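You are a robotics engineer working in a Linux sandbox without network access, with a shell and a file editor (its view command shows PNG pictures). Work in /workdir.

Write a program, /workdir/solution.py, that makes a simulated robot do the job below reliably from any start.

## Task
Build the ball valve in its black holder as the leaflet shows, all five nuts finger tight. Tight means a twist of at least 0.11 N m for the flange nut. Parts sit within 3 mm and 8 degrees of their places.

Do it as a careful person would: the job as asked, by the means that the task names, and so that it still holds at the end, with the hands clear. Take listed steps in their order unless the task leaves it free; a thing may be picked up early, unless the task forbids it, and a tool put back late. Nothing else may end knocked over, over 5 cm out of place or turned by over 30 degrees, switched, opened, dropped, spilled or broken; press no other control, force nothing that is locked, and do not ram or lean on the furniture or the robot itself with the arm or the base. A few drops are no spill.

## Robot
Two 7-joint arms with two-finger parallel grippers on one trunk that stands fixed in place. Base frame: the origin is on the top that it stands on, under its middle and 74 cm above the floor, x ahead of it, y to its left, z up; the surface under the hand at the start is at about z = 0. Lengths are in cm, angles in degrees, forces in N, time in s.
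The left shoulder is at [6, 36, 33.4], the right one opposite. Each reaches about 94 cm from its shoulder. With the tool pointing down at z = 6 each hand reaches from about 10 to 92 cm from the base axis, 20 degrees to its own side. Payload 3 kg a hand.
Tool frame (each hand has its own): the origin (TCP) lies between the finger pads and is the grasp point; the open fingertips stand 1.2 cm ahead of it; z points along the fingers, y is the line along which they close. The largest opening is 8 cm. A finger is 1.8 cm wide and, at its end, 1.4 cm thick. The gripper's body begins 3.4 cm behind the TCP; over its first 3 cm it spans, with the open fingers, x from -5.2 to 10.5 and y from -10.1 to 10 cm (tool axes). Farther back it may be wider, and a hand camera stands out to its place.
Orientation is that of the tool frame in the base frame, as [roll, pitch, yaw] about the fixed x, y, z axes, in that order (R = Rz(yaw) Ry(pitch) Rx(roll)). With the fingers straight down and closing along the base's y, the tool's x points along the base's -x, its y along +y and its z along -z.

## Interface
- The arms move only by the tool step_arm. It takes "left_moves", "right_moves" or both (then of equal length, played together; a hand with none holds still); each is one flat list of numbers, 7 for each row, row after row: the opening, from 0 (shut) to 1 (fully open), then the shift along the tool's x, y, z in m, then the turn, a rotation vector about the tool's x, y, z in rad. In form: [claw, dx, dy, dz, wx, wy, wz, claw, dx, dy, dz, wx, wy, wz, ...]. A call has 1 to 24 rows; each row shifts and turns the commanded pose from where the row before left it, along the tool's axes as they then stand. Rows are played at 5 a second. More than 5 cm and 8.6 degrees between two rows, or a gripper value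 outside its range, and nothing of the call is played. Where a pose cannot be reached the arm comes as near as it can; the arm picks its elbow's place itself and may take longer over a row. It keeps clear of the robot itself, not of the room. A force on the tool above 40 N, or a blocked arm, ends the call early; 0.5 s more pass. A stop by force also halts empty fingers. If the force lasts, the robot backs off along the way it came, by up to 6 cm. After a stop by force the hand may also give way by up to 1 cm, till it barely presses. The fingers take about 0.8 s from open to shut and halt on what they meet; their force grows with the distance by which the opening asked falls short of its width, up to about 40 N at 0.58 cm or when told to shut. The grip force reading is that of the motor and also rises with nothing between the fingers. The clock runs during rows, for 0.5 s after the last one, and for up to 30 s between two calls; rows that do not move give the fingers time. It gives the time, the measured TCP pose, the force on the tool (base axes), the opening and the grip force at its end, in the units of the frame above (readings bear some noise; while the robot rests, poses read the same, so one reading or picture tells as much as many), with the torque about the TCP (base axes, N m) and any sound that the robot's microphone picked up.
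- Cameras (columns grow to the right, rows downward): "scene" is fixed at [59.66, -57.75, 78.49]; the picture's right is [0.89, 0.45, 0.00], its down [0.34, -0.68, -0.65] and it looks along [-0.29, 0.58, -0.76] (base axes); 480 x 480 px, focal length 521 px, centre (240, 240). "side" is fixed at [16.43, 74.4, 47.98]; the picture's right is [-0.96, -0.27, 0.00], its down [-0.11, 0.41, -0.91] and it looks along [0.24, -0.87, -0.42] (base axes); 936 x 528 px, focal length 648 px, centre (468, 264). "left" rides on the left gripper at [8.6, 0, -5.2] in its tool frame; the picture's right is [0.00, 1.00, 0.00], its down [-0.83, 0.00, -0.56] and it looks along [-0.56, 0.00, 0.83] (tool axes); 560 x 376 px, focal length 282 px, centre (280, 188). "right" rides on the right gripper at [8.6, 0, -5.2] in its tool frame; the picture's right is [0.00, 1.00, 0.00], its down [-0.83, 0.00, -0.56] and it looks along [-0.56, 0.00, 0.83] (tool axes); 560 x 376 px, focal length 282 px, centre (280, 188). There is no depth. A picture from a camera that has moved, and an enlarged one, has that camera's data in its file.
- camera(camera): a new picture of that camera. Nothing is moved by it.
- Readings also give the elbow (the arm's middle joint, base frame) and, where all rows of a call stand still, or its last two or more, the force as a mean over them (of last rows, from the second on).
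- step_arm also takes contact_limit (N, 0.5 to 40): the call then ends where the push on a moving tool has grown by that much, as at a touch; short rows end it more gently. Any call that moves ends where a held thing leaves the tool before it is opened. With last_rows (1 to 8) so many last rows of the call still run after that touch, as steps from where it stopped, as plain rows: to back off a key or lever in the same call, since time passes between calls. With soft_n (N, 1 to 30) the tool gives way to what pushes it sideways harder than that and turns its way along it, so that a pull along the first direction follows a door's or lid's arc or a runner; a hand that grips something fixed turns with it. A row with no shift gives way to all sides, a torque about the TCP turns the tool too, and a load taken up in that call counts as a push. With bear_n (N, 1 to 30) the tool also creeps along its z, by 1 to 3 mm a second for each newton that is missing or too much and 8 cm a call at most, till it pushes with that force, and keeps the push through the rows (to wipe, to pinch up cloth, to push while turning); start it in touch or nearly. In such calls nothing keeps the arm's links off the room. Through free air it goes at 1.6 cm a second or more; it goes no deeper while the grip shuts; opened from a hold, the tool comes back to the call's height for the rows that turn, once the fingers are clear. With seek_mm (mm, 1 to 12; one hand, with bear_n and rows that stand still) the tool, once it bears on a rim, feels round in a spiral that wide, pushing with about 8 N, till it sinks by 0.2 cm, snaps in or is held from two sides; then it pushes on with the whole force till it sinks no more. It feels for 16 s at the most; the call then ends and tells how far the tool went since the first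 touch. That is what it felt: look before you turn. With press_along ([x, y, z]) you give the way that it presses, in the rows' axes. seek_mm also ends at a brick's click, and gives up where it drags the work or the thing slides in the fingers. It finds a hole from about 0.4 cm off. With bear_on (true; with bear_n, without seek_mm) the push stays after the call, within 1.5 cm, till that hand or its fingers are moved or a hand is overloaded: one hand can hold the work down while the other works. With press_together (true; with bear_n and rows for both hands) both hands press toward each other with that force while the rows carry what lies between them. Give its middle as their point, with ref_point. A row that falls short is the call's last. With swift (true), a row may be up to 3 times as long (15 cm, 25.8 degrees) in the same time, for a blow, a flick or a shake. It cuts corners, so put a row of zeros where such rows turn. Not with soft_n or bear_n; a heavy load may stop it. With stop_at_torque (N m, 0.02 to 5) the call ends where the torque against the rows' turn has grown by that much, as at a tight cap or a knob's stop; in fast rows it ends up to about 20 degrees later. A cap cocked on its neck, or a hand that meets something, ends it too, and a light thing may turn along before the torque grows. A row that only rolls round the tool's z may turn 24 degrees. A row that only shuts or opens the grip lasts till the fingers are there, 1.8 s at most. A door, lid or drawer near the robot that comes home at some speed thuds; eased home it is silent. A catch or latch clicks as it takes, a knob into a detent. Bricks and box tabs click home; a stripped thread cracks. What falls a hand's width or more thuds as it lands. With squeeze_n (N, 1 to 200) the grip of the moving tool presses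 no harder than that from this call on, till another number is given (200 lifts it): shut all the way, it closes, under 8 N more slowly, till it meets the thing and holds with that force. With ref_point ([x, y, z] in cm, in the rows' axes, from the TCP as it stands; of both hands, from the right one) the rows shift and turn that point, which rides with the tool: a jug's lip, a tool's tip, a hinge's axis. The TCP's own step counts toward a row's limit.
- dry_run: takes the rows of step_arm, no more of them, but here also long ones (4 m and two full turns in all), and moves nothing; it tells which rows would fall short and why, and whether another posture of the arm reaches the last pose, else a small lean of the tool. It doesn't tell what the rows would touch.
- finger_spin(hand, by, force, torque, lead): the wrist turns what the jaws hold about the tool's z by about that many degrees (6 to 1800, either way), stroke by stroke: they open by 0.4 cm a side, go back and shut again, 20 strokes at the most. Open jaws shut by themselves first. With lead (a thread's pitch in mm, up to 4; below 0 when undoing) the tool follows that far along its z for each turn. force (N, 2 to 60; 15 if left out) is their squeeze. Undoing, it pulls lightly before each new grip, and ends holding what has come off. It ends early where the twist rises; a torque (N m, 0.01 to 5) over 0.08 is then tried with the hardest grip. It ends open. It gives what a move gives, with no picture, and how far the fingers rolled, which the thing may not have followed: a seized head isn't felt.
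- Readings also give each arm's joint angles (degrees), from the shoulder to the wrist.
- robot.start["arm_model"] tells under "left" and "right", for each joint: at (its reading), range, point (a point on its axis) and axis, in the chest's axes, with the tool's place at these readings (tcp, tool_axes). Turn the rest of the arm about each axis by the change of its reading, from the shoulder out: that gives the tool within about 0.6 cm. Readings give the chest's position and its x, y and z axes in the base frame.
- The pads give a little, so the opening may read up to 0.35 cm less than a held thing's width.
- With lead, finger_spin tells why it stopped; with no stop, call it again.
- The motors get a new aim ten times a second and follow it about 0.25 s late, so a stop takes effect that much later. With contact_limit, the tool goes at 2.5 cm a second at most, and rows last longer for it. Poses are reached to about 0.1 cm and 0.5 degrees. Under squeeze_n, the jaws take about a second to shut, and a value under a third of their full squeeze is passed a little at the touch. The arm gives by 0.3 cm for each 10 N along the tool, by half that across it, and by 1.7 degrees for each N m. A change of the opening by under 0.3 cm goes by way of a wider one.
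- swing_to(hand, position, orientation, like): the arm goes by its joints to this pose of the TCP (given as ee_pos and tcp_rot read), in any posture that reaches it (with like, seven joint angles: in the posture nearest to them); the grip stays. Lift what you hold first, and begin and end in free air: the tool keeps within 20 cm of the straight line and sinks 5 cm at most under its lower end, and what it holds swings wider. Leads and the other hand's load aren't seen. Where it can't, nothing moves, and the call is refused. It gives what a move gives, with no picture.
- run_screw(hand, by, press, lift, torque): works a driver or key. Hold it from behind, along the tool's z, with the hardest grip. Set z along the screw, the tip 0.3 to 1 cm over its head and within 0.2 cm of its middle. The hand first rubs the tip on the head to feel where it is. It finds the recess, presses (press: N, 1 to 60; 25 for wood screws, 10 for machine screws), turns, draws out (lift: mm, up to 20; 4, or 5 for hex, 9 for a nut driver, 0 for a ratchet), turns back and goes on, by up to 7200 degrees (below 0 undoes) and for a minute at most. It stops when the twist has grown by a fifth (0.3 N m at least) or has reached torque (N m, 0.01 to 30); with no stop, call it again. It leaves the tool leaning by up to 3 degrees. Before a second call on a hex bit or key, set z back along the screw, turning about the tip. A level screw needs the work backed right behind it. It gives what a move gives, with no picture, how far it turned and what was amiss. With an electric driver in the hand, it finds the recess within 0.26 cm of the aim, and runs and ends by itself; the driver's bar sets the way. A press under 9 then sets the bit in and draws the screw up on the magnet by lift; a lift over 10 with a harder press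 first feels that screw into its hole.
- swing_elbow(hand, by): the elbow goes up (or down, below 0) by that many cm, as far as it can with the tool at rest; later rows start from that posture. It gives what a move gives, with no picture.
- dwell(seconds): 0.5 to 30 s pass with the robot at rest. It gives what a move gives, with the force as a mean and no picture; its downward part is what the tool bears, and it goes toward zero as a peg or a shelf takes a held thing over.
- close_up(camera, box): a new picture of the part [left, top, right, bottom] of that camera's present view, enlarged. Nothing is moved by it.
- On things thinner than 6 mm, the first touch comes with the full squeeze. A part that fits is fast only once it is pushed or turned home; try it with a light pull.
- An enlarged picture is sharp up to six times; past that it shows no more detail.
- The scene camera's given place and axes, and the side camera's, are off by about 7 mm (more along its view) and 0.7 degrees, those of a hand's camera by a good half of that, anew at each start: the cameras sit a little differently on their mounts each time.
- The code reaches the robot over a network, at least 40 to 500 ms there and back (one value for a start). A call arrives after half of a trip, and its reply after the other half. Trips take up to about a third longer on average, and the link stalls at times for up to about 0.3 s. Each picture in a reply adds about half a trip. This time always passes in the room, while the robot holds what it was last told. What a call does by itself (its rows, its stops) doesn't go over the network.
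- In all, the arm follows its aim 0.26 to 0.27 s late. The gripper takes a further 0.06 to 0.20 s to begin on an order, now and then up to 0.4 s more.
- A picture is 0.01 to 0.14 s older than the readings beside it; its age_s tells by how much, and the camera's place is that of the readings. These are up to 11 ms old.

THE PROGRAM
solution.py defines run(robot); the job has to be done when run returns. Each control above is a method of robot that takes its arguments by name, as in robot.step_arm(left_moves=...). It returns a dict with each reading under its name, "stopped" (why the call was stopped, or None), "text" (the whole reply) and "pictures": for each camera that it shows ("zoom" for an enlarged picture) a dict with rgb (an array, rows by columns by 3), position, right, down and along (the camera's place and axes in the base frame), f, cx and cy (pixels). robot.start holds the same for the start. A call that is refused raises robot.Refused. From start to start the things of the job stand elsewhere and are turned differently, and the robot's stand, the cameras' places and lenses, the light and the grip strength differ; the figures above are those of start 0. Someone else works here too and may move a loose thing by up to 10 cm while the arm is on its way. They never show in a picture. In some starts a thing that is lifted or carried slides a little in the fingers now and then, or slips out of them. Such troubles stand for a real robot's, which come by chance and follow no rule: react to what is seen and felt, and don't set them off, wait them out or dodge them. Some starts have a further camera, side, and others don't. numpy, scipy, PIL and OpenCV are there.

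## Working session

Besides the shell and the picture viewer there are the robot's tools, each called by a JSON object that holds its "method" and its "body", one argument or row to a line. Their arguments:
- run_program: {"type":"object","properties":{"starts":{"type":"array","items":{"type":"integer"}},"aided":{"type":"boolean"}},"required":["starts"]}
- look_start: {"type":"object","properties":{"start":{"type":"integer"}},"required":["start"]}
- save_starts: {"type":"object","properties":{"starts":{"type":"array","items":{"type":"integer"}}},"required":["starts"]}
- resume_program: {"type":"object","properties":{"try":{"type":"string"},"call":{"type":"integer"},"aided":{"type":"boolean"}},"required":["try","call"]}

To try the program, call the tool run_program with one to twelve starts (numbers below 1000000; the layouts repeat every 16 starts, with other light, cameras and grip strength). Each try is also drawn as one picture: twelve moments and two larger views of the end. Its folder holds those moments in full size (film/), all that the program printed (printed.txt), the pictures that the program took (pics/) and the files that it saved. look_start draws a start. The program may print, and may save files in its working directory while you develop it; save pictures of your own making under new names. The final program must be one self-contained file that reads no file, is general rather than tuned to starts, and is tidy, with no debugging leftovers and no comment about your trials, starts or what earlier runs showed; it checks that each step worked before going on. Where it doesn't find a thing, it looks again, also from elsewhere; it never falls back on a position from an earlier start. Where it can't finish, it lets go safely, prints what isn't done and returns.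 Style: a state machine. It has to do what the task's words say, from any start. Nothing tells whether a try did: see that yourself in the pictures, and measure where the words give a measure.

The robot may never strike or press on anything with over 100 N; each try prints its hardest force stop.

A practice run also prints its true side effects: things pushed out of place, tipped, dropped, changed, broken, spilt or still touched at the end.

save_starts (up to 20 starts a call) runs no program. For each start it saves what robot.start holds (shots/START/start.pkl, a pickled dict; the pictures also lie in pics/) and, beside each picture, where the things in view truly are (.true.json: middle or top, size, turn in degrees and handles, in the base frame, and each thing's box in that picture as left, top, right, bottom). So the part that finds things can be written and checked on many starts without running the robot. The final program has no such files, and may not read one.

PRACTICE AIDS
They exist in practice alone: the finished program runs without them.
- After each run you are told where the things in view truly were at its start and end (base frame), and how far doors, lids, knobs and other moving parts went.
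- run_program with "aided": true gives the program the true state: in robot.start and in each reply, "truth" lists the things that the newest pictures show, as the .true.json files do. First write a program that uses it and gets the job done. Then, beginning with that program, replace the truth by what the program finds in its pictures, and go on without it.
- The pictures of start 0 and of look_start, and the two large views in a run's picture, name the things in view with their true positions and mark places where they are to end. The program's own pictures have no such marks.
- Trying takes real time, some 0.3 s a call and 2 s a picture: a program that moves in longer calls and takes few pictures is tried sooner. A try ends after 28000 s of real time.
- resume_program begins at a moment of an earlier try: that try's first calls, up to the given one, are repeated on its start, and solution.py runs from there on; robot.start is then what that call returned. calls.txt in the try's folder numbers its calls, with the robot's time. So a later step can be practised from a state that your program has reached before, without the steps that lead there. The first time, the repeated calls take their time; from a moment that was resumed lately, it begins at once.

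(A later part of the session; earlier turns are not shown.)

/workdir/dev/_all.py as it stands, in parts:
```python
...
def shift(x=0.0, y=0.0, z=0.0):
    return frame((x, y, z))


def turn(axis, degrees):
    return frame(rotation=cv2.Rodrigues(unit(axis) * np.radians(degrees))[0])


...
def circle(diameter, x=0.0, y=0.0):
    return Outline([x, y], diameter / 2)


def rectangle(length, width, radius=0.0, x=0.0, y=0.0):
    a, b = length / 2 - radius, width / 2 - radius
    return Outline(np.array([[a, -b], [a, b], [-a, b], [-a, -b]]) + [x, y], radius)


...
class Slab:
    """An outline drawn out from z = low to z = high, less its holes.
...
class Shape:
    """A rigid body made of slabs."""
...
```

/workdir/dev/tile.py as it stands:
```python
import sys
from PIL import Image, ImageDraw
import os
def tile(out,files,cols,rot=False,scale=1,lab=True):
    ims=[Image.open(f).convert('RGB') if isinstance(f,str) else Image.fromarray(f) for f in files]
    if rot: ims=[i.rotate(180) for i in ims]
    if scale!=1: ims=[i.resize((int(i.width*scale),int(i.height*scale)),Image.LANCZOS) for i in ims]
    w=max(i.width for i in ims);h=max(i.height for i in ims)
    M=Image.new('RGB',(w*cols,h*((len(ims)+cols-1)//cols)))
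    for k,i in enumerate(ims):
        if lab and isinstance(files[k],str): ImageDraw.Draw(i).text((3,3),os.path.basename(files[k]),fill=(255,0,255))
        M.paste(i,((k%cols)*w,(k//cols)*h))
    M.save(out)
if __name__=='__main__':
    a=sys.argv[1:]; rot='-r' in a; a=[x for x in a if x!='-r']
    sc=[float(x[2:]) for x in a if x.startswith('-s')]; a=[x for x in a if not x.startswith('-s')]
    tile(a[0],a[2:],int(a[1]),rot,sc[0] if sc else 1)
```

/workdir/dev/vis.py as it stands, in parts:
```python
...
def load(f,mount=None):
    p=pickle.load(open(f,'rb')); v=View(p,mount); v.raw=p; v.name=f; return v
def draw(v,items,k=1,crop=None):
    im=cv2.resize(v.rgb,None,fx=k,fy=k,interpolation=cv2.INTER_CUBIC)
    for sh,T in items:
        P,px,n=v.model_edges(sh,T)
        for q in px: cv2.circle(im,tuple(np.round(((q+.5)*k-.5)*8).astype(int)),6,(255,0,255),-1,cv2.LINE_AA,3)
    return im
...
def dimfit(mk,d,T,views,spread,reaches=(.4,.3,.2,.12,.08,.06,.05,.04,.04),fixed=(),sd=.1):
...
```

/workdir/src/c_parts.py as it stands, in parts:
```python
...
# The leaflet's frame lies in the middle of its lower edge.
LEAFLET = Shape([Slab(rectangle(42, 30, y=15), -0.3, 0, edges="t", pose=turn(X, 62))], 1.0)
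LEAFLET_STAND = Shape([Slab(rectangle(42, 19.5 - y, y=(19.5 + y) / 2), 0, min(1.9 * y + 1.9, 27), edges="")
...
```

View /workdir/v/a.png

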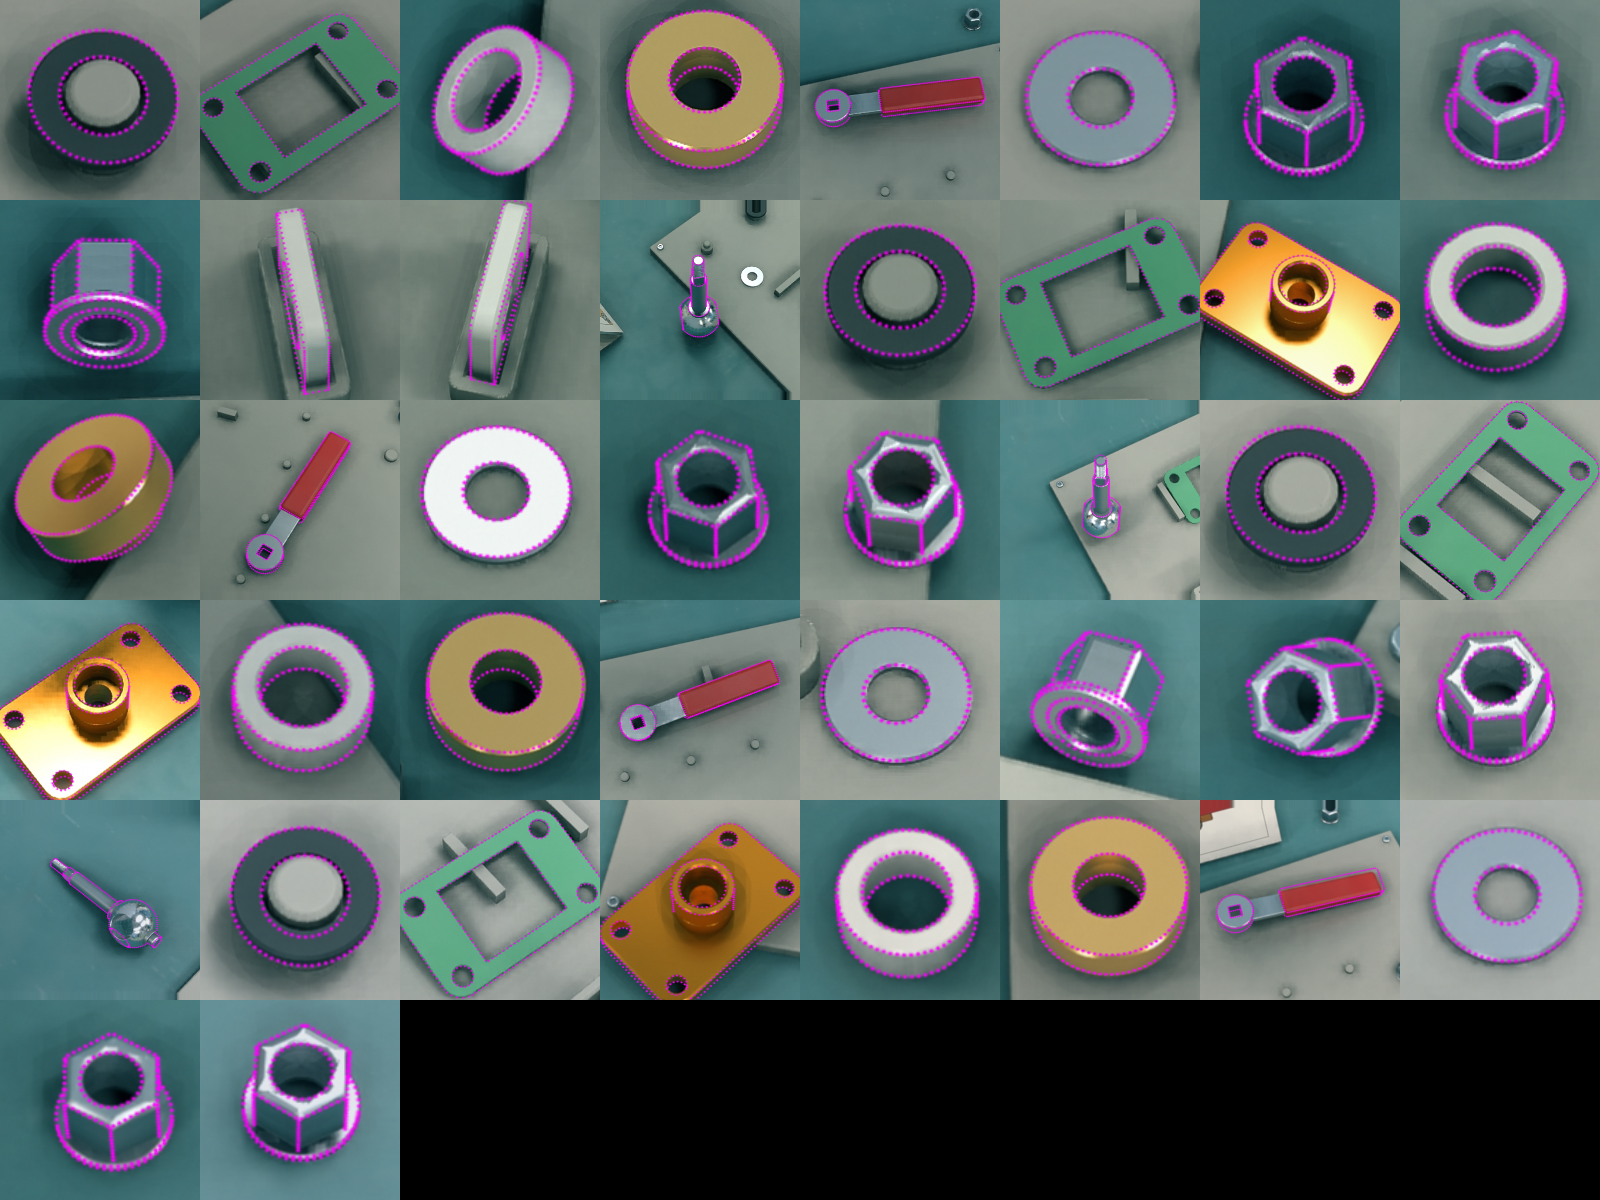

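```bash
cd /workdir; sed -i 's/pose=turn(X, 62)/pose=turn(X, 60)/' src/c_parts.py; cat > /tmp/t.py <<'E'
exec(open('/workdir/dev/vis.py').read())
M=pickle.load(open('dev/mount0b.pkl','rb')); R='runs/005_start0/'
V=[load(R+'lever%d.pkl'%i,M['right']) for i in range(3)]
T=shift(36.1,-20.2,1.6)@turn(Z,-101)@turn(Y,-3)@shift(2.35,0,0)
mk=lambda d:Shape([Slab(rectangle(d['l'],d['w'],.15),-d['g'],d['g'],edges='bs'),Slab(rectangle(d['l']-.25,d['w2'],.1),0,d['g2'],edges='t'),Slab(rectangle(2.4,d['nw'],x=-5),-.2,d['n'],edges='t'),Slab(circle(d['d'],d['h']),-d['z'],d['z'],(rectangle(d['q'],d['q'],x=d['h']),))],.15)
d,T=dimfit(mk,dict(l=7.7,w=1.92,g=.3,w2=1.6,g2=.45,nw=1.5,n=.2,d=2.55,h=-7.3,z=.5,q=.86),T,V,np.array([.3,.3,.1,2,2,2]))
ims=[]
for v in V[:3]:
    a=draw(v,[(mk(d),T)],1.5); ims+=[a]
ims+=[cv2.resize(v.rgb,None,fx=1.5,fy=1.5,interpolation=cv2.INTER_CUBIC) for v in V[1:2]]
tile('v/b.png',ims,2,rot=True)
E
python3 /tmp/t.py
```

```text
 pose [ 35.693 -22.455   1.561] [-0.026 -0.024  0.999] -100.7 2.1 sup 0.82 {'l': 7.963, 'w': 1.945, 'g': 0.28, 'w2': 1.947, 'g2': 0.148, 'nw': 1.58, 'n': 0.169, 'd': 2.557, 'h': -7.321, 'z': 0.481, 'q': 0.861}
```

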